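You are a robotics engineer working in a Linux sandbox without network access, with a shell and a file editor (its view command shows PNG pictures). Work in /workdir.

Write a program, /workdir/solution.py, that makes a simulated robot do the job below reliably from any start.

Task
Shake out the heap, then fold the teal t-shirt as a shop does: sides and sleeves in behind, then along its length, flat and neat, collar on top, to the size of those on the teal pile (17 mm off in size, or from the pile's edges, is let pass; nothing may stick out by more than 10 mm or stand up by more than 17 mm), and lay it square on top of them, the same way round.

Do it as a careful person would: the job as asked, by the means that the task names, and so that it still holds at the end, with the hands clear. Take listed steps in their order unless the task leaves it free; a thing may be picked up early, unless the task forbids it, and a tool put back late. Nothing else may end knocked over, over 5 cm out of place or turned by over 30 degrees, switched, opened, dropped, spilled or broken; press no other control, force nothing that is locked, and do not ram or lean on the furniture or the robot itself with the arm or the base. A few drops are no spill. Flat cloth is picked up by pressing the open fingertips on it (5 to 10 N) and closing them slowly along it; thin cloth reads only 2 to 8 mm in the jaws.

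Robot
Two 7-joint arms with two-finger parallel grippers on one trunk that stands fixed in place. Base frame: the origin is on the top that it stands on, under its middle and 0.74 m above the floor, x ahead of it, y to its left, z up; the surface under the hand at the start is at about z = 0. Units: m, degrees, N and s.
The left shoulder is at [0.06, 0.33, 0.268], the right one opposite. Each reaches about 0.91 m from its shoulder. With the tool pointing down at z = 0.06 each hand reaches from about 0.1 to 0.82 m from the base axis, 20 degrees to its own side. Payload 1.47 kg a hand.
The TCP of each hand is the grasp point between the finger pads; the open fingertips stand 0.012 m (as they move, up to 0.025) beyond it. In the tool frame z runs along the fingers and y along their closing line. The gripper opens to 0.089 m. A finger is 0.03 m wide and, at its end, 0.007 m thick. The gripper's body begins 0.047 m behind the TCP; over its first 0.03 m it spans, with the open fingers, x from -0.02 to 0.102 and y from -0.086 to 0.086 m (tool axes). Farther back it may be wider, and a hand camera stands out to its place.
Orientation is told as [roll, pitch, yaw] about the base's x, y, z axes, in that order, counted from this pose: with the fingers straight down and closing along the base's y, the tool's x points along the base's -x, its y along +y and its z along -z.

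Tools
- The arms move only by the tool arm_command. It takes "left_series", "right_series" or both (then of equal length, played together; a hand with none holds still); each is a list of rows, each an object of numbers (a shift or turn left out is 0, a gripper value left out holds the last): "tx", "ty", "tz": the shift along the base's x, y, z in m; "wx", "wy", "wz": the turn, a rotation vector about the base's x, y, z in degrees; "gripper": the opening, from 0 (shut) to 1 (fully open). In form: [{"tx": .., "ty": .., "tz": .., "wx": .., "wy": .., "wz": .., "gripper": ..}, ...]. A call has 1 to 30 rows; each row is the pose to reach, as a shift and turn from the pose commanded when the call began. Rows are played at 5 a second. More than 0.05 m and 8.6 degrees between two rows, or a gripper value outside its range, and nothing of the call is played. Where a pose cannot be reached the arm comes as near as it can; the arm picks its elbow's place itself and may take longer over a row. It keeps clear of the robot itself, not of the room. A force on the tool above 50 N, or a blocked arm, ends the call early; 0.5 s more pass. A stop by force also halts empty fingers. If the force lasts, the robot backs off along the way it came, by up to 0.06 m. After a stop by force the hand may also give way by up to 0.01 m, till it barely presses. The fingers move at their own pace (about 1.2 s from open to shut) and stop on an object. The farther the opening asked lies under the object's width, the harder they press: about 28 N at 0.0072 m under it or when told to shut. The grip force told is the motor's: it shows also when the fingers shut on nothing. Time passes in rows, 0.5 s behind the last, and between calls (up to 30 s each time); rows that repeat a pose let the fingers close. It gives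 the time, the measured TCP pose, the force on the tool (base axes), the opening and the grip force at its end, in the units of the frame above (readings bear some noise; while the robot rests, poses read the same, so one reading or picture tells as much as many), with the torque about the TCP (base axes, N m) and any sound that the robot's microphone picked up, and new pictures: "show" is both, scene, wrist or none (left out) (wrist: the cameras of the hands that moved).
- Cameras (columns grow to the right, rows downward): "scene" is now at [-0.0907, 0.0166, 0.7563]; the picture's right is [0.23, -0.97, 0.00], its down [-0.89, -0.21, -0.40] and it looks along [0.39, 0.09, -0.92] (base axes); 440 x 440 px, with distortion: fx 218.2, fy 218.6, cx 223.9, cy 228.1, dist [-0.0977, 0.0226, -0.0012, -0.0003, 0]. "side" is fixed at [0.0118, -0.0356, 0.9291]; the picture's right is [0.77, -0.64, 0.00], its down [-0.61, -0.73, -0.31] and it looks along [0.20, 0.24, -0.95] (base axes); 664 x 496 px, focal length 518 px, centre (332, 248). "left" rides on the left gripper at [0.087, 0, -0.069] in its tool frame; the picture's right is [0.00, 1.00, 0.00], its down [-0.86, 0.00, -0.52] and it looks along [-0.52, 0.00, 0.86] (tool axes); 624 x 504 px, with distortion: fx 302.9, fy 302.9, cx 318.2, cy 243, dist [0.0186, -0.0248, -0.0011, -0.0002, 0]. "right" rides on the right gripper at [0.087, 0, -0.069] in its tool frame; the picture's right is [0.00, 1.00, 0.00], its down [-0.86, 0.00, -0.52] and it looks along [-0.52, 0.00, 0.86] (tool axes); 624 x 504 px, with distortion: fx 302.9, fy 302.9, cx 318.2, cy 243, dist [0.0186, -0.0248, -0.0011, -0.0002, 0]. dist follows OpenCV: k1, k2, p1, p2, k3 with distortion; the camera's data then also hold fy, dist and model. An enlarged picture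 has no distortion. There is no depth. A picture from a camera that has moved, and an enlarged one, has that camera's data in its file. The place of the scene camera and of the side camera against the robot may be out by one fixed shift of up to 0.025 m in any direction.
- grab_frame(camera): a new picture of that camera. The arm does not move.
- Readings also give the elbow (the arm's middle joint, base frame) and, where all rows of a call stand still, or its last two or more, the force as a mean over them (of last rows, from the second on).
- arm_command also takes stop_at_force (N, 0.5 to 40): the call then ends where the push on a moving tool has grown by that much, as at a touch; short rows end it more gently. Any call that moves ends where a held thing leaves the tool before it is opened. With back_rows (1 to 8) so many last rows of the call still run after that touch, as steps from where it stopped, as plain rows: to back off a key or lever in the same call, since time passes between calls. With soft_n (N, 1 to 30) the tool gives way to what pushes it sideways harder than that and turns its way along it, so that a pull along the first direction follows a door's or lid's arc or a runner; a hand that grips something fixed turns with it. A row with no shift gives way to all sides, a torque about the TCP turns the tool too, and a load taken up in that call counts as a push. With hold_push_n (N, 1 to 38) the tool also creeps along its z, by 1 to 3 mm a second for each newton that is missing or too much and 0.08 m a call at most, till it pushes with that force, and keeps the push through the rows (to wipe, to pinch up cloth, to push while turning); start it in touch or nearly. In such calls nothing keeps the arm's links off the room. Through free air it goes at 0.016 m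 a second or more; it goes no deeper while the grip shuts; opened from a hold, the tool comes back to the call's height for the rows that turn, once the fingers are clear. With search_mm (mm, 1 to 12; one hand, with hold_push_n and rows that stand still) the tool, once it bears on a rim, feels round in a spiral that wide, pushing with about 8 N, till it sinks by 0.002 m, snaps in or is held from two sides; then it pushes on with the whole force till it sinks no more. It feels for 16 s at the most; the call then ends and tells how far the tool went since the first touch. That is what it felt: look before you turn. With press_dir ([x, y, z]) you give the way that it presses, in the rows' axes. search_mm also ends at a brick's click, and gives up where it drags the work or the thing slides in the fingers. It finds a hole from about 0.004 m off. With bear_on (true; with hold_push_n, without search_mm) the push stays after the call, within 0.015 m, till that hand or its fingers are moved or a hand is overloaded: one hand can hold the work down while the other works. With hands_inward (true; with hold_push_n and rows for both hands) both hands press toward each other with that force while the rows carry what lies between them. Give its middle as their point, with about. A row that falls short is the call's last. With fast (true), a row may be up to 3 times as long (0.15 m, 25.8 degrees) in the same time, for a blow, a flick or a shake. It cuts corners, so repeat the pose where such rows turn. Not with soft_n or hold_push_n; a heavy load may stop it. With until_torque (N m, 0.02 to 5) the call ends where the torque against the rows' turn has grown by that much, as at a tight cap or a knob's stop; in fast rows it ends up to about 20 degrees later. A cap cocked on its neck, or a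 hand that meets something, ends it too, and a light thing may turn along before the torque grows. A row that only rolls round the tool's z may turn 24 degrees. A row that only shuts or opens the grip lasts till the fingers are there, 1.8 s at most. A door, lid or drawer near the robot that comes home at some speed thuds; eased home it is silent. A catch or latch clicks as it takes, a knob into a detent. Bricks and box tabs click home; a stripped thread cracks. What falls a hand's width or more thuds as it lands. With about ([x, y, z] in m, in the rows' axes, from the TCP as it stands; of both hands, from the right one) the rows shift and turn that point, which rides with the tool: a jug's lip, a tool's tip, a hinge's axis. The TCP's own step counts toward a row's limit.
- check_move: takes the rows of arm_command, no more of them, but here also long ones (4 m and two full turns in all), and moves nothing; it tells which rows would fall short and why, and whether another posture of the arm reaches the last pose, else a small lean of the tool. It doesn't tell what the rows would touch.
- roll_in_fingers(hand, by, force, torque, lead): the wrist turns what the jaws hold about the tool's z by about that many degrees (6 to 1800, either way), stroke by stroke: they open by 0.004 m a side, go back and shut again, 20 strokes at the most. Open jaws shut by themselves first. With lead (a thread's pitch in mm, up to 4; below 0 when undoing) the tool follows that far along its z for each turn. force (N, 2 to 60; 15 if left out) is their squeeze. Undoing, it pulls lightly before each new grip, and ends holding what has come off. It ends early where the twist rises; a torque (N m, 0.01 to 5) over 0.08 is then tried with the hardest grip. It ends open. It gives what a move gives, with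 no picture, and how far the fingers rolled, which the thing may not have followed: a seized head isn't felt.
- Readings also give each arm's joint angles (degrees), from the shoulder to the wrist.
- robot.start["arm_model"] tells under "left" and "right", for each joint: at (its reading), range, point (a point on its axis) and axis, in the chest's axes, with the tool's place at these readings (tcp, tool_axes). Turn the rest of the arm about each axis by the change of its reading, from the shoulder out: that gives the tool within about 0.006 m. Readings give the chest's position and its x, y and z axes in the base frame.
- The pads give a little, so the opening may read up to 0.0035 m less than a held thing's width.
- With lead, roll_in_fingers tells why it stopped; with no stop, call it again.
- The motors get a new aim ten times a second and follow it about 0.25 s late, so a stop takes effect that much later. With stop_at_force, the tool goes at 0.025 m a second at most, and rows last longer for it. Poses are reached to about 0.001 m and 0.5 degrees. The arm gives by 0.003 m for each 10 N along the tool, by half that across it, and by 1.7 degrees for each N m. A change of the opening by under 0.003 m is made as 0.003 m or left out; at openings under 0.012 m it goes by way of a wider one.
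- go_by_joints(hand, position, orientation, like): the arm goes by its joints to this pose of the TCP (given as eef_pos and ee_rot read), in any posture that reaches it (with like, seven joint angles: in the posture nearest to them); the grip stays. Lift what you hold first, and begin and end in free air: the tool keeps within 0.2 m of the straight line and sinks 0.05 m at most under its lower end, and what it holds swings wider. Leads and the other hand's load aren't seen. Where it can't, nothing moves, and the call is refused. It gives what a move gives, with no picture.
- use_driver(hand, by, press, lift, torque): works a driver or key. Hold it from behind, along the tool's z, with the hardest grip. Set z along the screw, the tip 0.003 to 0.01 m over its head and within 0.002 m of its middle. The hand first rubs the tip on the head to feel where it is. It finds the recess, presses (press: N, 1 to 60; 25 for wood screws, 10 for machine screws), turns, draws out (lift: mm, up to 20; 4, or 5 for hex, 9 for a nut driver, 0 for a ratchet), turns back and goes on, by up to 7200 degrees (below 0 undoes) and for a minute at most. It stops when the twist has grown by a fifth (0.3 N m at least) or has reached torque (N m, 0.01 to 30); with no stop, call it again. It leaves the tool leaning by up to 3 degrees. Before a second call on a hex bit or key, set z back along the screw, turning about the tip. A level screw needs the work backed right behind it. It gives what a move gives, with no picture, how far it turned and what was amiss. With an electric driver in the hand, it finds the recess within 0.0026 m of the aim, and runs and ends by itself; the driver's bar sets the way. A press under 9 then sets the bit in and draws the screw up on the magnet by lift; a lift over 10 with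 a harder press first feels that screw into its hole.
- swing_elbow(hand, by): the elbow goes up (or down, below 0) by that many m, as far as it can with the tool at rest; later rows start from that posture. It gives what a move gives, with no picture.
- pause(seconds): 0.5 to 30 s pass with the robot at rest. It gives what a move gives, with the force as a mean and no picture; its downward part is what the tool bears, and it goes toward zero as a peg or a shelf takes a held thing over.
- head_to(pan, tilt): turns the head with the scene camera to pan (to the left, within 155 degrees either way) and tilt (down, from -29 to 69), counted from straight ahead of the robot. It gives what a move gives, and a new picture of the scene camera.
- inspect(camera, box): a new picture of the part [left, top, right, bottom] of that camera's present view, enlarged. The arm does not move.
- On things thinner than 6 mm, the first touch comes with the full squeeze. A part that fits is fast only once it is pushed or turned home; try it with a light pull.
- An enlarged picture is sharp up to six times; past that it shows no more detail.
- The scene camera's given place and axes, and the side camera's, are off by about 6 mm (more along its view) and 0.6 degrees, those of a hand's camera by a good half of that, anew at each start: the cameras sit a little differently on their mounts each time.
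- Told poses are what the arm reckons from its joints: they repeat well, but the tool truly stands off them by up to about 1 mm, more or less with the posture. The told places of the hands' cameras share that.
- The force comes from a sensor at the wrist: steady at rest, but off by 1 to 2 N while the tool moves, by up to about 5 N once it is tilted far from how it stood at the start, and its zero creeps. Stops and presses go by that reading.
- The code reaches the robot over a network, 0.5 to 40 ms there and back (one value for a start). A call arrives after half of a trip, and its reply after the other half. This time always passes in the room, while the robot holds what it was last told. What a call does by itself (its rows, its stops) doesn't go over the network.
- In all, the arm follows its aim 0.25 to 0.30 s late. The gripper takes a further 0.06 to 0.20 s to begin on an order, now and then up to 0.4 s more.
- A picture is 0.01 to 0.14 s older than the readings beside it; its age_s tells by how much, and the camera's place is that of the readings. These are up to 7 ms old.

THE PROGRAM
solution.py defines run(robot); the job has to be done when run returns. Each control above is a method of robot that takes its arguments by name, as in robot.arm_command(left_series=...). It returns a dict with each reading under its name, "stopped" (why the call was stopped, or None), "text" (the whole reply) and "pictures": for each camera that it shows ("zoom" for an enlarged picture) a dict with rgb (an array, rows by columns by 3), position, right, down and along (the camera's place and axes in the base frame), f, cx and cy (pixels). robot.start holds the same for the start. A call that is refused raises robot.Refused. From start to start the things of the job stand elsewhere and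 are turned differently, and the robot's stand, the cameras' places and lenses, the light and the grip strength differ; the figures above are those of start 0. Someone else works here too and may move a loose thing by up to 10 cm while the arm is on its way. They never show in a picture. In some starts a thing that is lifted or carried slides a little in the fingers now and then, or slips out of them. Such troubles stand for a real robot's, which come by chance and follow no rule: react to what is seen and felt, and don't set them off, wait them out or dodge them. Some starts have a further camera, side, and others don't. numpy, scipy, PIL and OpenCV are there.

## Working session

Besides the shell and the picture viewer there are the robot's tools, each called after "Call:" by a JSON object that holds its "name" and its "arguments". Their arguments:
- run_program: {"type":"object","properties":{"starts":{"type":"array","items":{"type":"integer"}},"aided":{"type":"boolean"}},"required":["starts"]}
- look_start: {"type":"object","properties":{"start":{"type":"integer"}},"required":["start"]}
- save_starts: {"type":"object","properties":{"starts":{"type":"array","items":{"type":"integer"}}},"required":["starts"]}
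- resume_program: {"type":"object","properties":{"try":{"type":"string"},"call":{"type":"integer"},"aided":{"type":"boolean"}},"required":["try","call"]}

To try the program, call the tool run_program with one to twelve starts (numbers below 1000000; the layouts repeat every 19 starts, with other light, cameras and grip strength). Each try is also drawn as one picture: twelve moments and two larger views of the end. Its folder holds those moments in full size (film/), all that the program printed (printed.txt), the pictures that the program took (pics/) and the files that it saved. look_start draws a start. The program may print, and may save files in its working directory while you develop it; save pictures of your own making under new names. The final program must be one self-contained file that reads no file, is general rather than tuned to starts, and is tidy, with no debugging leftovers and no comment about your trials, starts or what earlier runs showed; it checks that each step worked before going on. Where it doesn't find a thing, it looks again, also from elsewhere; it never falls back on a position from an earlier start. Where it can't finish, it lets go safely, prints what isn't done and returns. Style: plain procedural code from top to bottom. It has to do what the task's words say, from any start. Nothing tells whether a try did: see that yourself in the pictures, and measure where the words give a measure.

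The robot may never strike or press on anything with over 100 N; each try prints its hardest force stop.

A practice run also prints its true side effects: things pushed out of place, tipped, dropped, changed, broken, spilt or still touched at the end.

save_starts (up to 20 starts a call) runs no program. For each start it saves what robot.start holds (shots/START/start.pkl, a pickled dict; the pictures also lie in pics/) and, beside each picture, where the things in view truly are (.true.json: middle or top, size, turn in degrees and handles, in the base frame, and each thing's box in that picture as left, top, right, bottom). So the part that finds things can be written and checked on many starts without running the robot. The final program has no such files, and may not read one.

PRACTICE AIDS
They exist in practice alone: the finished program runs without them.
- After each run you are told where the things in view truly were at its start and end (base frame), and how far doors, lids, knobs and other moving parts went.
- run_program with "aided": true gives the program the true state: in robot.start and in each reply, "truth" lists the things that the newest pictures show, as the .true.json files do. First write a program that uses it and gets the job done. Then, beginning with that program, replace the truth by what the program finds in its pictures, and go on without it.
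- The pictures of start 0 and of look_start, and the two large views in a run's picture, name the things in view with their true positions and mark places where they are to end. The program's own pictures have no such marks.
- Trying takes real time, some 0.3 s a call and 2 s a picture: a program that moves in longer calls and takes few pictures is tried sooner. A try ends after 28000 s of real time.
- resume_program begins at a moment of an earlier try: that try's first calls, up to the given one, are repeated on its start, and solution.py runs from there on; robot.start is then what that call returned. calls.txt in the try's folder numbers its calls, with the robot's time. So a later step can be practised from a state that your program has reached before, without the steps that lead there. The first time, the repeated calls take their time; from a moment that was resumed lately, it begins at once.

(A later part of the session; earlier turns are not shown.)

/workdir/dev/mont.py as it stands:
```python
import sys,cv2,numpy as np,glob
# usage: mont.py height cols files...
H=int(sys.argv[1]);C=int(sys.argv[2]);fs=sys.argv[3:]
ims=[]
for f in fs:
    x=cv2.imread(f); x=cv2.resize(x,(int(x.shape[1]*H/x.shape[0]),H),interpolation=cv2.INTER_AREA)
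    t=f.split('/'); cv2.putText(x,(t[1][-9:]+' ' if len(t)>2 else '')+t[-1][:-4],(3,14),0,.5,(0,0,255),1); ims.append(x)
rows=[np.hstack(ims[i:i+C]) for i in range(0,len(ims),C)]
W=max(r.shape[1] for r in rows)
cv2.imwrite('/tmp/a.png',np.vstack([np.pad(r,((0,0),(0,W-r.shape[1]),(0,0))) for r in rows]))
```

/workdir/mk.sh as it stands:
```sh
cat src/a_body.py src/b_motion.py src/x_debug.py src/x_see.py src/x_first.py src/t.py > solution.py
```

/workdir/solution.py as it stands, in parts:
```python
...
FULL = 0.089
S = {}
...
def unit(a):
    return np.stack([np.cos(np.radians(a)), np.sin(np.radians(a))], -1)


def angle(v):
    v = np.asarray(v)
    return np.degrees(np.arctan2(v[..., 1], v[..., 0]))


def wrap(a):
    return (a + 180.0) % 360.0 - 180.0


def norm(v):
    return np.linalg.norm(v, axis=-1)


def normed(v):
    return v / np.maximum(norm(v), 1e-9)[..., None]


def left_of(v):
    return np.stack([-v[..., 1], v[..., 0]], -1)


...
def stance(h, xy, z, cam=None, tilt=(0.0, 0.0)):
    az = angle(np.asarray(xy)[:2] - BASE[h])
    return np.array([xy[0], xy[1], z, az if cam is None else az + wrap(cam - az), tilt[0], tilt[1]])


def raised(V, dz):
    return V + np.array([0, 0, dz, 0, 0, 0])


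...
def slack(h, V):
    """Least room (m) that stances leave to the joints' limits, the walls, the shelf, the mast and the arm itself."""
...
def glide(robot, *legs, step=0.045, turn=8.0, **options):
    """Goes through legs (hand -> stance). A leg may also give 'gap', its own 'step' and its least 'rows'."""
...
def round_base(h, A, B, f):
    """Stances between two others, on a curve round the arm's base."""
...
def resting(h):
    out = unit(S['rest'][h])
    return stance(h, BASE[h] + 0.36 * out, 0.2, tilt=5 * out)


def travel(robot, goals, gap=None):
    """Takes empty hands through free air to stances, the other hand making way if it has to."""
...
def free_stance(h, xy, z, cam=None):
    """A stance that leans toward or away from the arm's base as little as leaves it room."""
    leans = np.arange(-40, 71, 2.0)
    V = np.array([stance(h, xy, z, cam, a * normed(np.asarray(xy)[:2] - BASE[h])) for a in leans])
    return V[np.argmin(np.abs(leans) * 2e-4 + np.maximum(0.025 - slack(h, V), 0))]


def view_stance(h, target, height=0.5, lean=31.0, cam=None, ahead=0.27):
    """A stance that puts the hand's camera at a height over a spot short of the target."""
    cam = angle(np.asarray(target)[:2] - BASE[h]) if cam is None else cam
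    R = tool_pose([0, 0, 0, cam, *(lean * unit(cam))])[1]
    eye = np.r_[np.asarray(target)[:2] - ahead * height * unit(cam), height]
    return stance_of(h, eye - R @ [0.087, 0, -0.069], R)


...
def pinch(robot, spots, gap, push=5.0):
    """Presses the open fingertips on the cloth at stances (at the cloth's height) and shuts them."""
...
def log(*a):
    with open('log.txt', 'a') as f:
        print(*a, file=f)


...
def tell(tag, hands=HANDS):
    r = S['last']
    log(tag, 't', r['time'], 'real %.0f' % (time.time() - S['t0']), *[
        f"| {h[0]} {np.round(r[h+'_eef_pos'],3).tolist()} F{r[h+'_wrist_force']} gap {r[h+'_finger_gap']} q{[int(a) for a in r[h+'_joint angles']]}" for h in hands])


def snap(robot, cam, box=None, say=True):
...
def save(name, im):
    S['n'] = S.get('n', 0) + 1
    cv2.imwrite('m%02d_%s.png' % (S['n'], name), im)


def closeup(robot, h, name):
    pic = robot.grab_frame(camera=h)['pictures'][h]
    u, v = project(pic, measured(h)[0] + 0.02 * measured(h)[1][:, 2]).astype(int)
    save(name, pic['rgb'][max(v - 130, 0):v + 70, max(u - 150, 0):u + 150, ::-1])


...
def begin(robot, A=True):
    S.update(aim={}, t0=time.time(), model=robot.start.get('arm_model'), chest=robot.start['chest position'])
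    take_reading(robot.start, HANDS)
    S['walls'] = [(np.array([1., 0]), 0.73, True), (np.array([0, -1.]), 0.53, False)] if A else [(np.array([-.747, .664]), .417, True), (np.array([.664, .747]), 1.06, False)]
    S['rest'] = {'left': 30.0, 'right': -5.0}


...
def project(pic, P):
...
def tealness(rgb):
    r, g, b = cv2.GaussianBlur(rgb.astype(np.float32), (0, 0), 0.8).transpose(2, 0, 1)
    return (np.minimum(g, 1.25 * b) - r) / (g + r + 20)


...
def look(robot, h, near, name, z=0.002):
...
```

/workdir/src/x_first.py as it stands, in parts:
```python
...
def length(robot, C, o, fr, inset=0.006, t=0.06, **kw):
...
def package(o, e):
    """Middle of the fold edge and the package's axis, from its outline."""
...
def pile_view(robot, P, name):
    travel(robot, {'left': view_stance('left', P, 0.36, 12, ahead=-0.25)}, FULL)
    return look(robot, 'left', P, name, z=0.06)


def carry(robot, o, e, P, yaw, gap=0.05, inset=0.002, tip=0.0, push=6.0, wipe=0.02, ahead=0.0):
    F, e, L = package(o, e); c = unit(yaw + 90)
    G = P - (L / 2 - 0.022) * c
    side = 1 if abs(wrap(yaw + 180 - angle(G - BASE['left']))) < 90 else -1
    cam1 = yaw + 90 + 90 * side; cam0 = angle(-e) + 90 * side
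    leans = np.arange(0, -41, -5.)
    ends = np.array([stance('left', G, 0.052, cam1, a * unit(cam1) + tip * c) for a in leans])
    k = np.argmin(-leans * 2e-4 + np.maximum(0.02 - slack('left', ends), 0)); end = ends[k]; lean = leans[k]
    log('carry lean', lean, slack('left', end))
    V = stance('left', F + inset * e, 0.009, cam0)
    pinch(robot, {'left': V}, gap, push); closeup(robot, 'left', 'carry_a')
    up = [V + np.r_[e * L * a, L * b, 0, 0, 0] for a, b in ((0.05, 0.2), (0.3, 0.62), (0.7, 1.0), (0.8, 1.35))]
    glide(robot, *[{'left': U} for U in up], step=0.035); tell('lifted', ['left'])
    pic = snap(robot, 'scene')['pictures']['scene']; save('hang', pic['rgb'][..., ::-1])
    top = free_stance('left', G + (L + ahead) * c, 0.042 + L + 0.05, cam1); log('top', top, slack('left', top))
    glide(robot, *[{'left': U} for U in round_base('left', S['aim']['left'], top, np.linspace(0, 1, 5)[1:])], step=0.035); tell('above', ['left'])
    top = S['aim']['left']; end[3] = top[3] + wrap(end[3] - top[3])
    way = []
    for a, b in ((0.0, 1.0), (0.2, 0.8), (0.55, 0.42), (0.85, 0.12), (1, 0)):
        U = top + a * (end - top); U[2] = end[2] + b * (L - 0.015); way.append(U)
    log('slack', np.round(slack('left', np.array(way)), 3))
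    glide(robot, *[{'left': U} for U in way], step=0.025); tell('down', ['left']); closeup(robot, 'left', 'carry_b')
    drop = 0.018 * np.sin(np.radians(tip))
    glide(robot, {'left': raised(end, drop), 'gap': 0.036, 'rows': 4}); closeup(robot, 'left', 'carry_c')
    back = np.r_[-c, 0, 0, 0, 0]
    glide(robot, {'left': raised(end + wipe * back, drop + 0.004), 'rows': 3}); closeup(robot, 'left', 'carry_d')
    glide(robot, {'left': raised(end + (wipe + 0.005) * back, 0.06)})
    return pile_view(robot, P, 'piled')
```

```bash
cd /workdir; ls -t runs | head -3; for d in $(ls -t runs | head -2); do echo == $d; sed 's/np.float64//g' runs/$d/log.txt | cut -c1-250; done
```

```text
011_start13
010_start12
009_start0
== 011_start13
   travel room -0.012 2
    truth {'centre': [0.558, 0.017, 0.013], 'corners': [[0.463, -0.062, 0.008], [0.633, -0.083, 0.008], [0.672, 0.089, 0.013], [0.473, 0.113, 0.022]], 'top_z': 0.042, 'own_corners': [[0.664, 0.002, 0.009], [0.668, 0.032, 0.005], [0.557, -0.033, 0.015
    pile [0.101, 0.552, 0.031] -75.0
    truth {'centre': [0.558, 0.017, 0.013], 'corners': [[0.463, -0.062, 0.008], [0.633, -0.083, 0.008], [0.672, 0.089, 0.013], [0.473, 0.113, 0.022]], 'top_z': 0.042, 'own_corners': [[0.664, 0.002, 0.009], [0.668, 0.032, 0.005], [0.557, -0.033, 0.015
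package 0.208 0.181 353.9114685058594
carry lean -15.0 0.040320061164526105
   press {'left': ((0.7), (0.007))}
   press {'left': ((3.2), (0.0038))}
   press {'left': ((4.4), (0.0021))}
   press {'left': ((4.9), (0.0012))}
pinched t 168.5 real 43 | l [0.472, 0.027, 0.03] F[0.4, -0.4, 7.1] gap 0.0057 q[67, 29, -32, 118, 25, 38, -77]
lifted t 173.2 real 68 | l [0.634, 0.012, 0.313] F[0.2, 0.4, -1.2] gap 0.0053 q[23, 54, 28, 22, -23, 105, -62]
    truth {'centre': [0.638, 0.017, 0.198], 'corners': [[0.583, -0.044, 0.094], [0.651, -0.063, 0.272], [0.695, 0.076, 0.129], [0.634, 0.102, 0.13]], 'top_z': 0.309, 'own_corners': [[0.665, -0.025, 0.079], [0.648, 0.048, 0.108], [0.615, -0.03, 0.174]
top [  0.22254981   0.58456917   0.29967524 105.           0.
   0.        ] 0.11078968291378803
above t 179.8 real 98 | l [0.222, 0.584, 0.325] F[0.5, 0.2, -0.7] gap 0.0044 q[-61, -34, 3, 132, 1, 82, 45]
slack [0.11  0.07  0.036 0.025 0.04 ]
down t 183.8 real 118 | l [0.019, 0.522, 0.08] F[1.2, -0.1, 0.9] gap 0.0044 q[-75, -32, -52, 166, -5, 57, -9]
   travel room -0.009 2
    truth {'centre': [0.11, 0.534, 0.062], 'corners': [[0.034, 0.592, 0.054], [0.027, 0.442, 0.057], [0.231, 0.479, 0.032], [0.194, 0.636, 0.054]], 'top_z': 0.087, 'own_corners': [[0.144, 0.581, 0.043], [0.172, 0.527, 0.053], [0.125, 0.598, 0.072], [
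    pile [0.101, 0.552, 0.031] -75.0
end t 189.9 real 135 | l [0.105, 0.571, 0.274] F[0.1, 0.3, -0.8] gap 0.0888 q[-68, -60, -7, 156, -8, 72, 8] | r [0.424, -0.361, 0.225] F[-0.2, 0.4, -0.1] gap 0.0884 q[2, -24, -6, 142, -3, 56, 3]
== 010_start12
   travel room -0.012 2
    truth {'centre': [0.308, 0.048, 0.014], 'corners': [[0.198, -0.033, 0.008], [0.401, -0.043, 0.022], [0.402, 0.133, 0.015], [0.198, 0.119, 0.008]], 'top_z': 0.048, 'own_corners': [[0.226, 0.079, 0.009], [0.213, 0.023, 0.02], [0.292, 0.108, 0.017],
    pile [0.135, 0.53, 0.031] -90.0
    truth {'centre': [0.308, 0.048, 0.014], 'corners': [[0.198, -0.033, 0.008], [0.401, -0.043, 0.022], [0.402, 0.133, 0.015], [0.198, 0.119, 0.008]], 'top_z': 0.048, 'own_corners': [[0.226, 0.079, 0.009], [0.213, 0.023, 0.02], [0.292, 0.108, 0.017],
package 0.216 0.18 177.95458984375
carry lean -15.0 0.020495403299190085
   press {'left': ((1.0), (0.007))}
   press {'left': ((3.0), (0.004))}
   press {'left': ((4.3), (0.0022))}
   press {'left': ((6.9), (0.0012))}
pinched t 168.2 real 45 | l [0.406, 0.043, 0.031] F[0.7, 0.5, 6.9] gap 0.0049 q[49, 16, -9, 133, 6, 30, 123]
lifted t 171.5 real 70 | l [0.231, 0.051, 0.326] F[0.3, 0.2, -0.3] gap 0.0043 q[56, -29, 1, 128, 0, 81, 145]
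    truth {'centre': [0.231, 0.055, 0.198], 'corners': [[0.18, 0.004, 0.114], [0.254, -0.024, 0.107], [0.269, 0.12, 0.18], [0.192, 0.139, 0.145]], 'top_z': 0.319, 'own_corners': [[0.227, 0.112, 0.129], [0.193, -0.001, 0.093], [0.235, 0.093, 0.122], [
top [ 0.26521672  0.53        0.30843344 90.          0.          0.        ] 0.11913596106727924
above t 176.3 real 91 | l [0.266, 0.529, 0.333] F[-0.3, 0.0, -0.8] gap 0.0043 q[28, -60, -39, 129, -34, 102, 88]
slack [0.117 0.088 0.049 0.021 0.02 ]
down t 180.2 real 109 | l [0.05, 0.521, 0.08] F[1.2, 0.1, 1.4] gap 0.0043 q[-19, -96, -74, 161, -65, 109, 55]
   travel room -0.009 2
    truth {'centre': [0.15, 0.515, 0.057], 'corners': [[0.041, 0.594, 0.064], [0.067, 0.433, 0.059], [0.264, 0.438, 0.016], [0.25, 0.593, 0.048]], 'top_z': 0.088, 'own_corners': [[0.192, 0.583, 0.055], [0.209, 0.47, 0.043], [0.244, 0.548, 0.043], [0.
    pile [0.135, 0.53, 0.031] -90.0
end t 187.1 real 134 | l [0.142, 0.547, 0.275] F[0.3, -0.1, 0.3] gap 0.0887 q[2, -87, -31, 152, -44, 104, 54] | r [0.425, -0.362, 0.225] F[0.0, 0.6, 0.2] gap 0.0887 q[16, -25, -19, 141, -10, 57, 8]
```

```bash
cd /workdir
python3 dev/mont.py 300 4 runs/010_start12/m0[1-9]*.png runs/011_start13/m0[1-9]*.png; ls runs/010_start12/m*; ls runs/010_start12/pics | tail -4
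```

```text
runs/010_start12/m01_pile.png
runs/010_start12/m02_pack.png
runs/010_start12/m03_carry_a.png
runs/010_start12/m04_hang.png
runs/010_start12/m05_carry_b.png
runs/010_start12/m06_carry_c.png
runs/010_start12/m07_carry_d.png
runs/010_start12/m08_piled.png
123_left.json
123_left.png
126_left.json
126_left.png
```

View /tmp/a.png

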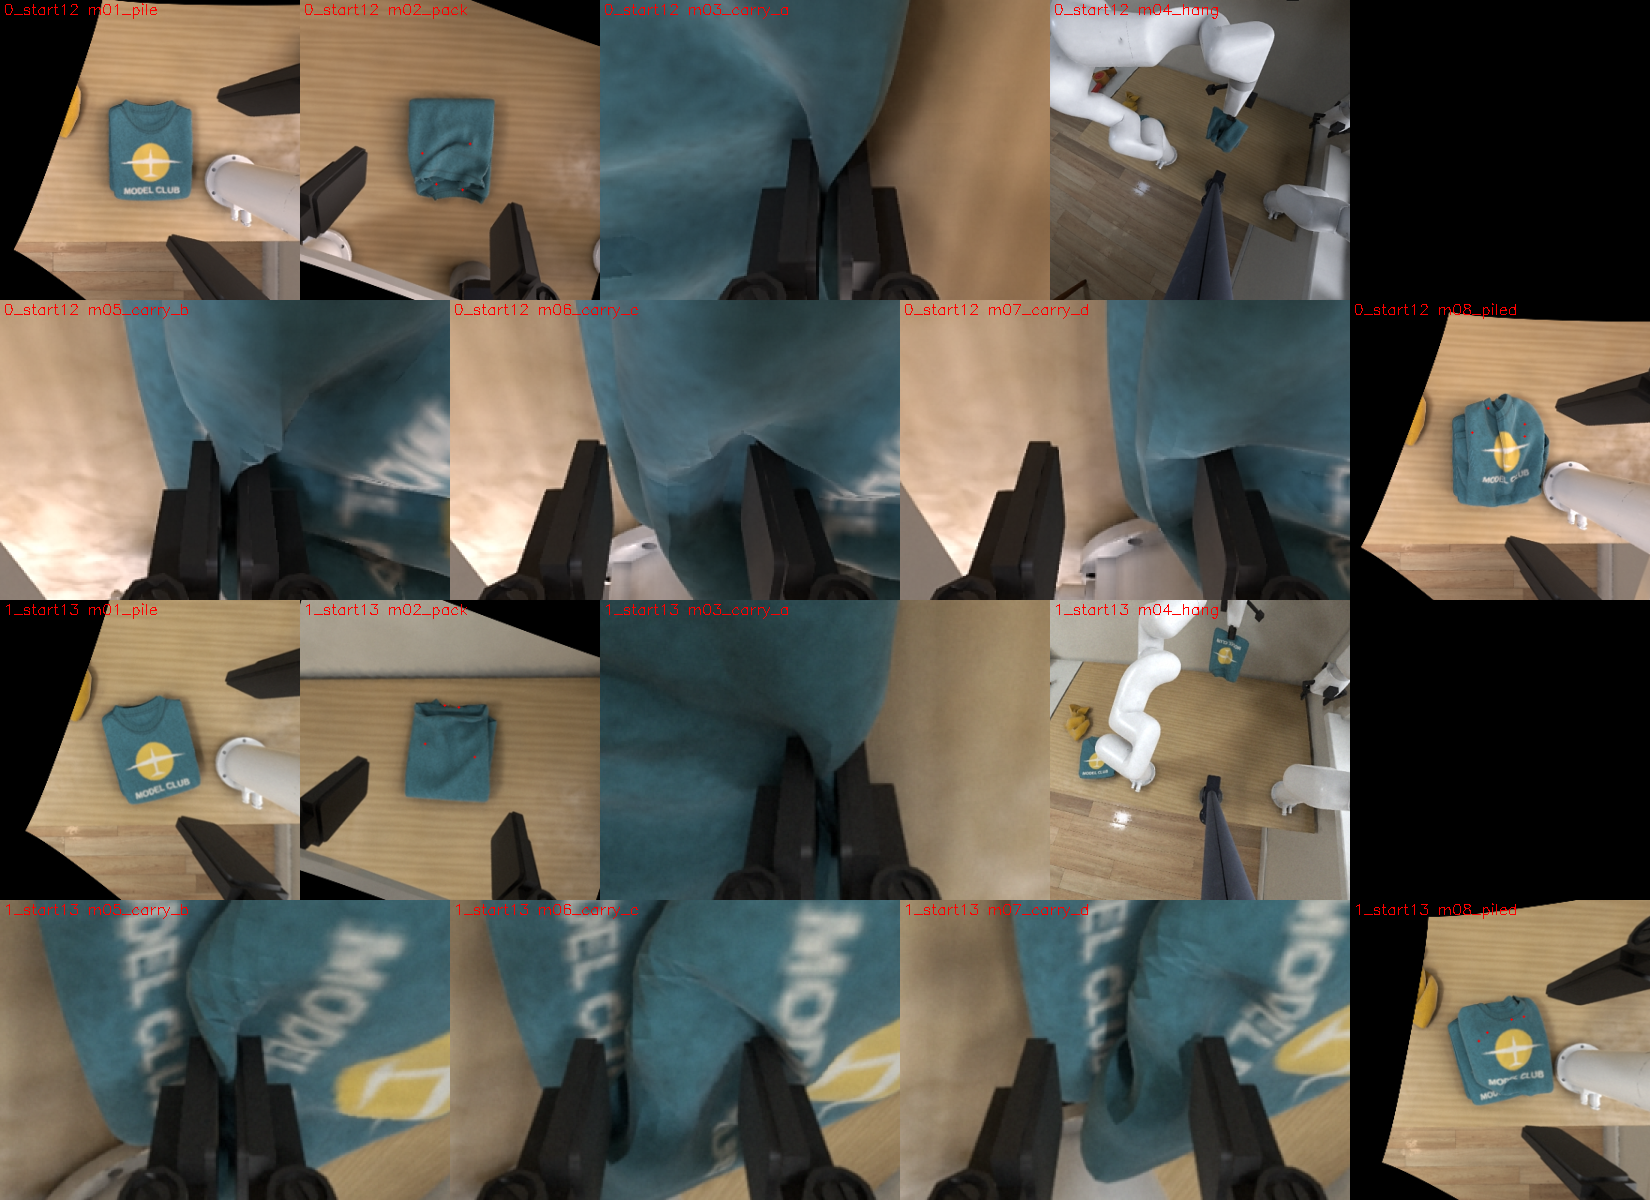

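```bash
cd /workdir && cat >> src/x_first.py <<'E'


def stereo(robot, P, cam, name, z0=0.0, h='left', height=0.3):
    pics = []
    for k in (-1, 1):
        V = view_stance(h, P + k * 0.035 * unit(cam + 90), height + z0, 15, cam=cam, ahead=-0.2)
        travel(robot, {h: V}, FULL)
        pics.append(snap(robot, h, say=k > 0)['pictures'][h])
    g = np.arange(0.15, -0.15, -0.001)
    G = np.stack(np.meshgrid(P[0] + g, P[1] + g, indexing='ij'), -1)
    fine = []
    for p in pics:
        y = np.log(p['rgb'].astype(np.float32).mean(2) + 5)
        fine.append(cv2.GaussianBlur(y, (0, 0), 0.8) - cv2.GaussianBlur(y, (0, 0), 3))
    zs = np.arange(-0.006, 0.066, 0.0015) + z0; sc = []
    blur = lambda a: cv2.GaussianBlur(a, (0, 0), 4)
    for z in zs:
        w = []
        for p, y in zip(pics, fine):
            uv = project(p, np.dstack([G, np.full(G.shape[:2], z)])).astype(np.float32)
            w.append(cv2.remap(y, uv[..., 0], uv[..., 1], cv2.INTER_LINEAR))
        sc.append(blur(w[0] * w[1]) / np.sqrt(blur(w[0] ** 2) * blur(w[1] ** 2) + 1e-12))
    H = zs[np.argmax(sc, 0)] - z0
    uv = project(pics[0], np.dstack([G, cv2.medianBlur(H.astype(np.float32), 5) * 0 + z0 + 0.02])).astype(np.float32)
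    rgb = cv2.remap(pics[0]['rgb'], uv[..., 0], uv[..., 1], cv2.INTER_LINEAR)
    col = cv2.applyColorMap(np.clip(H / 0.05 * 255, 0, 255).astype('u1'), cv2.COLORMAP_JET)
    col[tealness(rgb) < 0.06] //= 4
    save(name, np.hstack([rgb[..., ::-1], col]))


def pats(robot, h, points, cam, z, up=0.035):
    legs = []
    for p in points:
        V = free_stance(h, p, z, cam)
        legs += [{h: raised(V, up)}, {h: V}, {h: V}, {h: raised(V, up)}]
    travel(robot, {h: raised(legs[0][h], 0.03)}, 0.02)
    glide(robot, *legs[:3]); tell('pat', [h])
    glide(robot, *legs[3:])


def drag_on(robot, o, e, P, yaw, gap=0.05, inset=0.002, push=6.0, wipe=0.02, tip=0.0):
    F, e, L = package(o, e); c = unit(yaw + 90)
    G = P - (L / 2 - 0.012) * c
    cam1 = yaw + 180; cam0 = angle(e) + 90; lean = -15
    V = stance('left', F + inset * e, 0.006, cam0, lean * unit(cam0))
    pinch(robot, {'left': V}, gap, push)
    A, D = V[:2], P + (L / 2 + 0.03) * c
    B, Cc = A - 0.16 * e, D + 0.2 * c
    f = np.linspace(0, 1, 14)[1:, None]
    path = (1 - f) ** 3 * A + 3 * f * (1 - f) ** 2 * B + 3 * f * f * (1 - f) * Cc + f ** 3 * D
    path = np.vstack([path, np.linspace(D, G, 8)[1:]])
    trail = A + 0.15 * e; way = []; cam = V[3]
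    for i, p in enumerate(path):
        back = normed(trail - p); trail = p + 0.15 * back
        cam += wrap(angle(back) + 90 - cam)
        way.append(np.r_[p, np.interp(i, [0, 9, 12, 17, 19], [0.015, 0.02, 0.075, 0.075, 0.052]), cam, lean * unit(cam) + tip * back * min(i / 12, 1)])
    log('cams', np.round([w[3] for w in way]), 'slack', np.round(slack('left', np.array(way)), 3))
    glide(robot, *[{'left': U} for U in way], step=0.035); tell('down', ['left']); closeup(robot, 'left', 'carry_b')
    end = way[-1]; drop = 0.018 * np.sin(np.radians(tip)); back = np.r_[-c, 0, 0, 0, 0]
    glide(robot, {'left': raised(end, drop), 'gap': 0.036, 'rows': 4}, {'left': raised(end + wipe * back, drop + 0.004), 'rows': 3}, {'left': raised(end + (wipe + 0.005) * back, 0.06)})
E
python3 - <<'E'
s=open('/workdir/src/x_first.py').read()
s=s.replace("V = stance('left', F + inset * e, 0.009, cam0)\n","V = stance('left', F + inset * e, 0.005, cam0, lean * unit(cam0))\n")
s=s.replace("top = free_stance('left', G + (L + ahead) * c, 0.042 + L + 0.05, cam1);","top = stance('left', G + (L + ahead) * c, 0.042 + L + 0.05, cam1, lean * unit(cam1));")
s=s.replace("""    glide(robot, *[{'left': U} for U in round_base('left', S['aim']['left'], top, np.linspace(0, 1, 5)[1:])], step=0.035)""","""    W = round_base('left', S['aim']['left'], top, np.linspace(0, 1, 7)[1:]); W[:, 4:] = lean * unit(W[:, 3]); log(np.round(slack('left', W), 3))
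    glide(robot, *[{'left': U} for U in W], step=0.035)""")
s=s.replace("    return pile_view(robot, P, 'piled')\n","")
s=s.replace("((0.05, 0.2), (0.3, 0.62), (0.7, 1.0), (0.8, 1.35))","((0.05, 0.2), (0.3, 0.62), (0.5, 1.0), (0.4, 1.3))")
open('/workdir/src/x_first.py','w').write(s)
E
cat > src/t.py <<'E'


def trial(robot):
    begin(robot)
    t = [x for x in robot.start['truth'] if x['name'] == 'teal t-shirt'][0]
    C = np.array(t['centre'][:2])
    k = 12 if C[0] < 0.4 else 13
    P, yaw, e = (np.array([0.135, 0.53]), -90, np.array([-1., 0])) if k == 12 else (np.array([0.101, 0.552]), -75, np.array([1., 0]))
    travel(robot, {'right': resting('right')})
    stereo(robot, C, -20, 'before')
    pats(robot, 'left', [C + [a, b] for a in (0.07, 0.0, -0.07) for b in (-0.055, 0, 0.055)], 0, 0.003)
    stereo(robot, C, -20, 'patted')
    o = look(robot, 'left', C, 'pack', z=0.015)
    if k == 12:
        drag_on(robot, o, e, P, yaw)
    else:
        carry(robot, o, e, P, yaw, tip=15)
    stereo(robot, P, 70, 'piled', z0=0.042)
    tell('end')
E
sh mk.sh; python3 -c "compile(open('solution.py').read(),'s','exec')"
```

```text
(no output)
```

Call:
{"name": "resume_program", "arguments": {"try": "009_start12", "call": 78, "aided": true}}

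```text
start 12: the program ran to its end; ended at 195 s after 27 calls; force stops 0; side effects: none; picture: runs/012_start12/film.png
truly, at the start (base frame, m): teal t-shirt middle [0.169, 0.057, 0.032], its own corners (two of the hem, then the upper outer ends) [[0.165, 0.136, 0.001], [0.174, 0.064, 0.001], [0.071, 0.008, 0.001], [0.246, 0.112, 0.001]], the middle of its top edge [0.147, -0.027, 0.005], 20% lying open; folded teal t-shirt middle [0.135, 0.53, 0.031], turned -90.0 degrees; folded teal t-shirt middle [0.145, 0.533, 0.01], turned -92.0 degrees
truly, at the end (base frame, m): teal t-shirt middle [0.132, 0.514, 0.055], its own corners (two of the hem, then the upper outer ends) [[0.212, 0.456, 0.047], [0.226, 0.526, 0.051], [0.131, 0.445, 0.056], [0.127, 0.551, 0.051]], the middle of its top edge [0.24, 0.512, 0.048], 24% lying open; folded teal t-shirt middle [0.135, 0.53, 0.031], turned -90.0 degrees; folded teal t-shirt middle [0.145, 0.533, 0.01], turned -92.0 degrees; duster middle [0.281, 0.764, 0.018], its own corners [[0.375, 0.816, 0.005], [0.372, 0.729, 0.01], [0.19, 0.757, 0.001], [0.243, 0.85, 0.001]], 25% lying open
```

Call:
{"name": "resume_program", "arguments": {"try": "009_start13", "call": 78, "aided": true}}

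```text
start 13: the program ran to its end; ended at 206 s after 35 calls; force stops 0; side effects: none; picture: runs/013_start13/film.png
truly, at the start (base frame, m): teal t-shirt middle [0.151, 0.063, 0.032], its own corners (two of the hem, then the upper outer ends) [[0.155, -0.016, 0.001], [0.146, 0.056, 0.001], [0.249, 0.112, 0.001], [0.074, 0.008, 0.001]], the middle of its top edge [0.173, 0.147, 0.005], 20% lying open
truly, at the end (base frame, m): teal t-shirt middle [0.118, 0.549, 0.062], its own corners (two of the hem, then the upper outer ends) [[0.148, 0.57, 0.043], [0.169, 0.522, 0.05], [0.127, 0.613, 0.074], [0.179, 0.529, 0.048]], the middle of its top edge [0.219, 0.546, 0.042], 24% lying open; folded teal t-shirt middle [0.101, 0.552, 0.031], turned -75.0 degrees; folded teal t-shirt middle [0.111, 0.564, 0.01], turned -78.0 degrees; duster middle [0.281, 0.764, 0.018], its own corners [[0.374, 0.816, 0.005], [0.371, 0.729, 0.01], [0.189, 0.758, 0.001], [0.242, 0.85, 0.001]], 25% lying open
```

```bash
cd /workdir; for d in $(ls -t runs | head -2); do echo == $d; grep -v "press\|pile " runs/$d/log.txt | sed "s/np.float64//g; s/'own_corners.*//" | cut -c1-210; done; python3 dev/mont.py 300 3 $(for d in $(ls -t runs | head -2); do ls runs/$d/m*{before,patted,piled}.png; done)
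```

```text
== 013_start13
    truth {'centre': [0.558, 0.017, 0.013], 'corners': [[0.463, -0.062, 0.008], [0.633, -0.083, 0.008], [0.672, 0.089, 0.013], [0.473, 0.113, 0.022]], 'top_z': 0.042, 
pat t 159.3 real 13 | l [0.635, -0.04, 0.037] F[-0.3, 0.8, 6.1] gap 0.0204 q[40, 43, -7, 97, 14, 15, 22]
    truth {'centre': [0.558, 0.012, 0.011], 'corners': [[0.461, -0.065, 0.011], [0.639, -0.085, 0.01], [0.667, 0.09, 0.012], [0.469, 0.108, 0.015]], 'top_z': 0.043, 
    truth {'centre': [0.558, 0.012, 0.011], 'corners': [[0.461, -0.065, 0.011], [0.639, -0.085, 0.01], [0.667, 0.09, 0.012], [0.469, 0.108, 0.015]], 'top_z': 0.043, 
package 0.215 0.178 354.1736602783203
carry lean -15.0 0.02927875531920901
pinched t 183.8 real 99 | l [0.469, 0.033, 0.032] F[0.4, 0.9, 7.7] gap 0.0063 q[44, 28, -4, 111, -14, 48, -45]
lifted t 186.7 real 116 | l [0.552, 0.025, 0.312] F[0.1, 0.2, -1.9] gap 0.0061 q[39, 29, -3, 63, -11, 95, -59]
    truth {'centre': [0.543, 0.027, 0.189], 'corners': [[0.513, 0.093, 0.102], [0.495, -0.04, 0.25], [0.594, -0.048, 0.074], [0.593, 0.109, 0.122]], 'top_z': 0.306, 
top [  0.22602165   0.58549945   0.30686387 105.           3.88228568
 -14.48888739] 0.14201396735484703
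[0.059 0.064 0.059 0.091 0.148 0.142]
above t 193.2 real 157 | l [0.228, 0.578, 0.334] F[0.4, -0.2, -0.3] gap 0.0053 q[-14, -34, -36, 123, -6, 93, 60]
slack [0.142 0.112 0.072 0.033 0.029]
down t 197.2 real 191 | l [0.021, 0.522, 0.08] F[1.5, 0.0, 1.5] gap 0.0053 q[-52, -60, -72, 164, -42, 71, 28]
   travel room -0.03 2
   travel room -0.004 3
    truth {'centre': [0.118, 0.549, 0.062], 'corners': [[0.033, 0.61, 0.052], [0.04, 0.46, 0.078], [0.226, 0.499, 0.044], [0.205, 0.649, 0.048]], 'top_z': 0.094, 
end t 206.2 real 218 | l [0.069, 0.566, 0.252] F[0.2, 0.3, -1.1] gap 0.0888 q[-46, -78, -29, 160, -33, 81, 14] | r [0.425, -0.362, 0.226] F[-0.1, 0.2, -0.2] gap 0.0884 q[2, -24, -6, 141, -3, 56, 3]
== 012_start12
    truth {'centre': [0.308, 0.048, 0.014], 'corners': [[0.198, -0.033, 0.008], [0.401, -0.043, 0.022], [0.402, 0.133, 0.015], [0.198, 0.119, 0.008]], 'top_z': 0.048, 
pat t 158.1 real 11 | l [0.379, -0.01, 0.033] F[-1.8, 1.2, 9.9] gap 0.0197 q[60, 19, -13, 129, 8, 32, 40]
    truth {'centre': [0.297, 0.035, 0.015], 'corners': [[0.201, 0.115, 0.008], [0.198, -0.036, 0.008], [0.396, -0.05, 0.016], [0.345, 0.116, 0.034]], 'top_z': 0.068, 
    truth {'centre': [0.297, 0.035, 0.015], 'corners': [[0.201, 0.115, 0.008], [0.198, -0.036, 0.008], [0.396, -0.05, 0.016], [0.345, 0.116, 0.034]], 'top_z': 0.068, 
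package 0.198 0.18 180.0
pinched t 181.2 real 91 | l [0.382, 0.039, 0.031] F[0.1, 0.1, 3.0] gap 0.0032 q[70, 21, -24, 126, -2, 44, -41]
cams [-87. -80. -70. -57. -44. -31. -20.  -9.  -0.   8.  17.  26.  38.  46.
  53.  59.  64.  69.  72.  75.] slack [0.086 0.086 0.087 0.087 0.088 0.088 0.089 0.089 0.09  0.091 0.104 0.112
 0.108 0.089 0.071 0.056 0.044 0.035 0.024 0.018]
down t 188.9 real 130 | l [0.045, 0.522, 0.08] F[0.6, -0.2, 0.1] gap 0.0029 q[-35, -53, -62, 165, -47, 74, 23]
   travel room -0.006 2
   travel room -0.042 2
    truth {'centre': [0.132, 0.514, 0.055], 'corners': [[0.056, 0.443, 0.056], [0.221, 0.423, 0.041], [0.245, 0.574, 0.05], [0.042, 0.61, 0.062]], 'top_z': 0.1, 
end t 194.9 real 149 | l [0.102, 0.543, 0.253] F[-0.4, 0.0, 0.2] gap 0.0887 q[-35, -83, -26, 161, -33, 86, 26] | r [0.424, -0.362, 0.225] F[-0.3, 0.6, 0.2] gap 0.0887 q[16, -25, -19, 141, -10, 57, 8]
```

View /tmp/a.png

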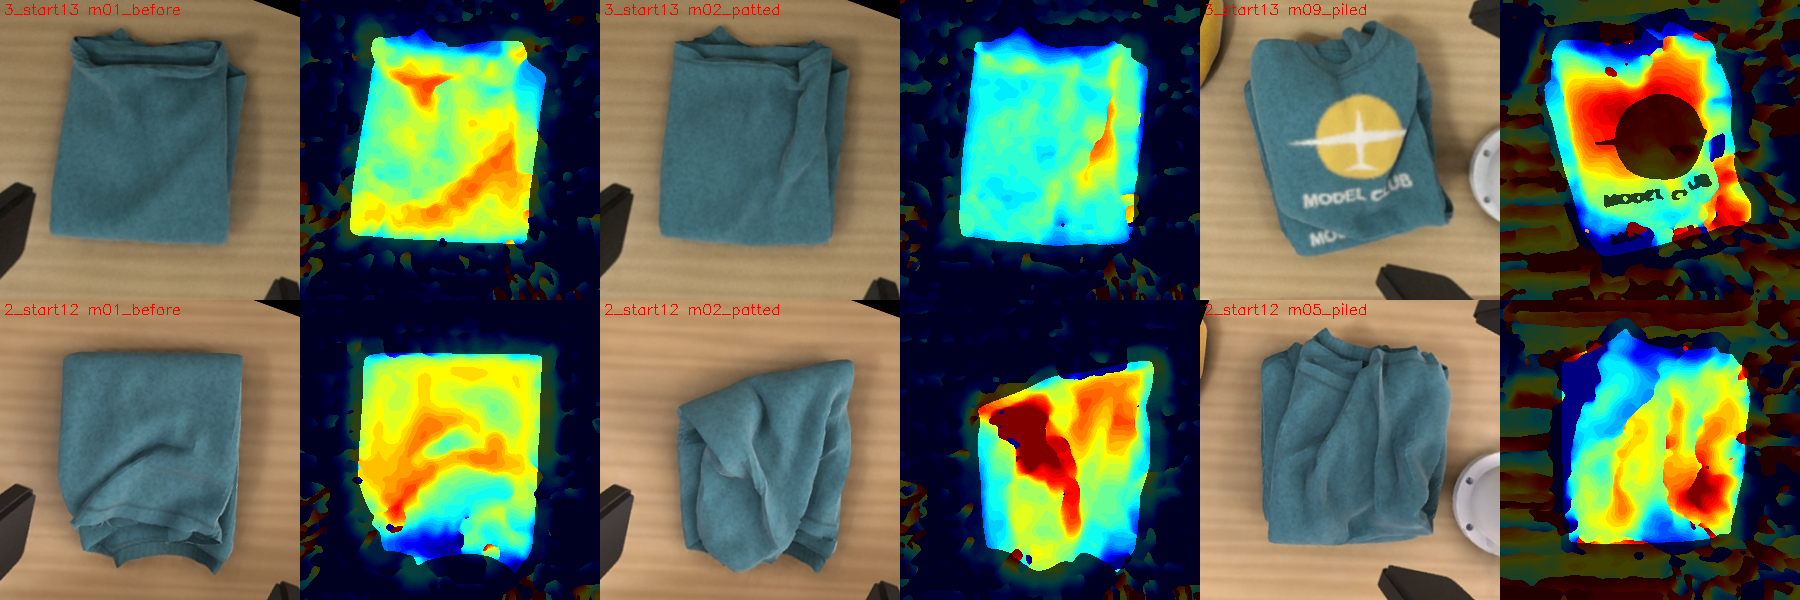

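```bash
cd /workdir
python3 - <<'E'
s=open('/workdir/src/x_first.py').read()
i=s.index('def pats('); s=s[:i]
s+='''def pats(robot, h, points, cam, z, up=0.05, gap=0.02):
    legs = []
    for p in points:
        V = free_stance(h, p, z, cam)
        legs += [{h: raised(V, up)}, {h: raised(V, 0.02)}, {h: V}, {h: V}, {h: raised(V, up - 0.006)}, {h: raised(V, up)}]
    travel(robot, {h: raised(legs[0][h], 0.02)}, gap)
    glide(robot, *legs[:4]); tell('pat', [h])
    glide(robot, *legs[4:])


def tow(robot, edge, head0, L, P, head1, half, gap=0.04, inset=0.0, push=6.0, wipe=0.015, tip=0.0, over=0.02, side=1, a=0.15, b=0.15, run=0.12, lean=-15):
    """edge: middle of the leading edge; head0: the way it faces; L: length behind it; half: pile's half length."""
    u0, u1 = unit(head0), unit(head1); bite = gap / 2 + inset; arm = 0.7 * L - inset
    cam0 = head0 - 90 * side
    V = stance('left', edge - inset * u0, 0.004, cam0, lean * unit(cam0))
    pinch(robot, {'left': V}, gap, push)
    A = V[:2] - arm * u0; G = P + (L / 2 - bite + 0.005 - arm) * u1; D = G - run * u1
    f = np.linspace(0, 1, 60)[:, None]
    path = (1 - f) ** 3 * A + 3 * f * (1 - f) ** 2 * (A + a * u0) + 3 * f * f * (1 - f) * (D - b * u1) + f ** 3 * D
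    path = np.vstack([path, np.linspace(D, G, 12)[1:]])
    tan = normed(np.gradient(path, axis=0)); hitch = path + arm * tan
    s = np.r_[0, np.cumsum(norm(np.diff(hitch, axis=0)))]
    head = np.unwrap(angle(tan), period=360); cam = V[3] + head - head[0]
    on = s[np.argmax((np.abs((hitch - P) @ u1) < half + 0.03) & (np.abs((hitch - P) @ left_of(u1)) < 0.15))]
    z = np.interp(s, [0, 0.03, on - 0.06, on, s[-1] - 0.04, s[-1]], [0.004, 0.012, 0.012, 0.042 + over, 0.042 + over, 0.05])
    way = np.c_[hitch, z, cam, lean * unit(cam) - tip * np.minimum(s / 0.1, 1)[:, None] * tan]
    n = int(s[-1] / 0.025); way = np.stack([np.interp(np.linspace(0, s[-1], n), s, w) for w in way.T], 1)
    log('cams', np.round(way[::3, 3]), 'slack', np.round(slack('left', way[::3]), 3), 'xmax', way[:, 0].max())
    glide(robot, *[{'left': U} for U in way[1:]]); tell('down', ['left']); closeup(robot, 'left', 'carry_b')
    end = way[-1]; drop = 0.015 * np.sin(np.radians(tip)); back = np.r_[u1, 0, 0, 0, 0]
    glide(robot, {'left': raised(end, drop), 'gap': 0.03, 'rows': 4}, {'left': raised(end + wipe * back, drop + 0.004), 'rows': 3}, {'left': raised(end + (wipe + 0.005) * back, 0.06)})
'''
open('/workdir/src/x_first.py','w').write(s)
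E
cat > src/t.py <<'E'


def trial(robot):
    begin(robot)
    t = [x for x in robot.start['truth'] if x['name'] == 'teal t-shirt'][0]
    C = np.array(t['centre'][:2])
    k = 12 if C[0] < 0.4 else 13
    P, yaw, e = (np.array([0.135, 0.53]), -90, np.array([-1., 0])) if k == 12 else (np.array([0.101, 0.552]), -75, np.array([1., 0]))
    travel(robot, {'right': resting('right')})
    pats(robot, 'left', [C + [a, b * s] for a, s in ((0.07, 1), (0.0, -1), (-0.07, 1)) for b in (-0.055, 0, 0.055)], 0, 0.003)
    stereo(robot, C, -20, 'patted')
    o = look(robot, 'left', C, 'pack', z=0.015)
    F, e, L = package(o, e)
    if k == 13:
        tow(robot, F, angle(-e), L, P, yaw - 90, 0.115, a=0.1, b=0.2, tip=15)
    else:
        d = -left_of(e); W = 0.18
        tow(robot, F + L / 2 * e + W / 2 * d, angle(d), W, P, yaw - 90, 0.115, a=0.2, b=0.15, tip=15)
    stereo(robot, P, 70, 'piled', z0=0.042)
    tell('end')
E
sh mk.sh; python3 -c "compile(open('solution.py').read(),'s','exec')"
```

```text
(no output)
```

Call:
{"name": "resume_program", "arguments": {"try": "009_start12", "call": 78, "aided": true}}

```text
start 12: the program ran to its end; ended at 194 s after 23 calls; force stops 0; side effects: none; picture: runs/014_start12/film.png
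truly, at the start (base frame, m): teal t-shirt middle [0.169, 0.057, 0.032], its own corners (two of the hem, then the upper outer ends) [[0.165, 0.136, 0.001], [0.174, 0.064, 0.001], [0.071, 0.008, 0.001], [0.246, 0.112, 0.001]], the middle of its top edge [0.147, -0.027, 0.005], 20% lying open; folded teal t-shirt middle [0.135, 0.53, 0.031], turned -90.0 degrees; folded teal t-shirt middle [0.145, 0.533, 0.01], turned -92.0 degrees
truly, at the end (base frame, m): teal t-shirt middle [0.235, 0.485, 0.037], its own corners (two of the hem, then the upper outer ends) [[0.129, 0.521, 0.044], [0.263, 0.396, 0.022], [0.237, 0.419, 0.032], [0.294, 0.504, 0.012]], the middle of its top edge [0.353, 0.401, 0.002], 32% lying open; folded teal t-shirt middle [0.135, 0.53, 0.031], turned -90.0 degrees; folded teal t-shirt middle [0.145, 0.533, 0.01], turned -92.0 degrees; duster middle [0.281, 0.764, 0.018], its own corners [[0.375, 0.816, 0.005], [0.372, 0.729, 0.01], [0.19, 0.757, 0.001], [0.243, 0.85, 0.001]], 25% lying open
```

Call:
{"name": "resume_program", "arguments": {"try": "009_start13", "call": 78, "aided": true}}

```text
start 13: the program ran to its end; ended at 200 s after 24 calls; force stops 0; side effects: none; picture: runs/015_start13/film.png
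truly, at the start (base frame, m): teal t-shirt middle [0.151, 0.063, 0.032], its own corners (two of the hem, then the upper outer ends) [[0.155, -0.016, 0.001], [0.146, 0.056, 0.001], [0.249, 0.112, 0.001], [0.074, 0.008, 0.001]], the middle of its top edge [0.173, 0.147, 0.005], 20% lying open
truly, at the end (base frame, m): teal t-shirt middle [0.105, 0.562, 0.055], its own corners (two of the hem, then the upper outer ends) [[0.211, 0.564, 0.034], [0.185, 0.624, 0.036], [0.135, 0.524, 0.058], [0.108, 0.627, 0.053]], the middle of its top edge [0.2, 0.601, 0.03], 23% lying open; folded teal t-shirt middle [0.071, 0.532, 0.031], turned -81.0 degrees; folded teal t-shirt middle [0.101, 0.556, 0.01], turned -81.0 degrees; duster middle [0.256, 0.766, 0.015], its own corners [[0.353, 0.815, 0.008], [0.36, 0.724, 0.001], [0.15, 0.8, 0.001], [0.247, 0.86, 0.001]], 28% lying open
```

```bash
cd /workdir; for d in $(ls -t runs | head -2); do echo == $d; grep -v "press\|pile " runs/$d/log.txt | sed "s/np.float64//g; s/'own_corners.*//" | cut -c1-210; done; python3 dev/mont.py 300 3 $(for d in $(ls -t runs | head -2); do ls runs/$d/m*{patted,carry_b,piled}.png; done)
```

```text
== 015_start13
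pat t 154.1 real 8 | l [0.635, -0.04, 0.038] F[-1.0, 1.1, 7.1] gap 0.0204 q[34, 42, -2, 98, 3, 15, 30]
    truth {'centre': [0.561, 0.015, 0.011], 'corners': [[0.463, -0.064, 0.015], [0.668, -0.061, 0.025], [0.674, 0.089, 0.007], [0.473, 0.109, 0.017]], 'top_z': 0.034, 
    truth {'centre': [0.561, 0.015, 0.011], 'corners': [[0.463, -0.064, 0.015], [0.668, -0.061, 0.025], [0.674, 0.089, 0.007], [0.473, 0.109, 0.017]], 'top_z': 0.034, 
package 0.211 0.182 354.7099151611328
pinched t 180.6 real 97 | l [0.47, 0.019, 0.031] F[1.1, -0.4, 6.8] gap 0.004 q[36, 23, -1, 124, 30, 27, 92]
cams [ 85.  56.  33.  25.  23.  23.  24.  27.  33.  44.  64.  90. 111. 111.] slack [0.05  0.051 0.072 0.072 0.072 0.072 0.072 0.072 0.072 0.072 0.116 0.113
 0.029 0.029] xmax 0.5032370037685658
down t 191.5 real 163 | l [0.016, 0.52, 0.079] F[0.9, -0.1, 0.4] gap 0.0036 q[-75, -34, -46, 167, -12, 56, 6]
   travel room -0.03 2
   travel room -0.004 3
    truth {'centre': [0.105, 0.562, 0.055], 'corners': [[-0.016, 0.601, 0.056], [0.049, 0.489, 0.055], [0.221, 0.517, 0.038], [0.18, 0.667, 0.029]], 'top_z': 0.091, 
end t 199.9 real 181 | l [0.069, 0.565, 0.253] F[0.1, 0.3, -0.6] gap 0.0884 q[-67, -69, -18, 162, -16, 72, -3] | r [0.425, -0.362, 0.226] F[-0.1, 0.3, -0.3] gap 0.0884 q[2, -24, -6, 141, -3, 56, 3]
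== 014_start12
pat t 154.5 real 10 | l [0.379, -0.009, 0.033] F[-2.6, 1.8, 11.7] gap 0.02 q[58, 18, -11, 129, 6, 31, 41]
    truth {'centre': [0.311, 0.045, 0.011], 'corners': [[0.198, -0.034, 0.008], [0.406, -0.046, 0.017], [0.411, 0.127, 0.009], [0.202, 0.118, 0.009]], 'top_z': 0.035, 
    truth {'centre': [0.311, 0.045, 0.011], 'corners': [[0.198, -0.034, 0.008], [0.406, -0.046, 0.017], [0.411, 0.127, 0.009], [0.202, 0.118, 0.009]], 'top_z': 0.035, 
package 0.218 0.182 178.66777801513672
pinched t 177.6 real 104 | l [0.3, 0.134, 0.035] F[0.9, -0.9, 5.0] gap 0.0023 q[61, 2, -26, 150, 14, 40, 22]
cams [ -1.  -8. -11. -12. -11.  -6.   6.  34.  66.  91.  91.] slack [0.075 0.075 0.072 0.072 0.072 0.072 0.072 0.112 0.111 0.025 0.025] xmax 0.38572651702717675
down t 186.3 real 146 | l [0.059, 0.521, 0.079] F[0.7, -0.2, 0.2] gap 0.0023 q[37, 34, -135, 165, 35, 66, -39]
   travel room -0.006 3
   travel room -0.042 2
    truth {'centre': [0.235, 0.485, 0.037], 'corners': [[0.06, 0.503, 0.062], [0.281, 0.345, 0.007], [0.396, 0.446, 0.008], [0.276, 0.589, 0.041]], 'top_z': 0.081, 
end t 193.5 real 162 | l [0.102, 0.543, 0.252] F[0.1, 0.2, -0.1] gap 0.0887 q[66, 77, -161, 162, 28, 81, -38] | r [0.424, -0.362, 0.225] F[-0.3, 0.6, 0.2] gap 0.0887 q[16, -25, -19, 141, -10, 57, 8]
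```

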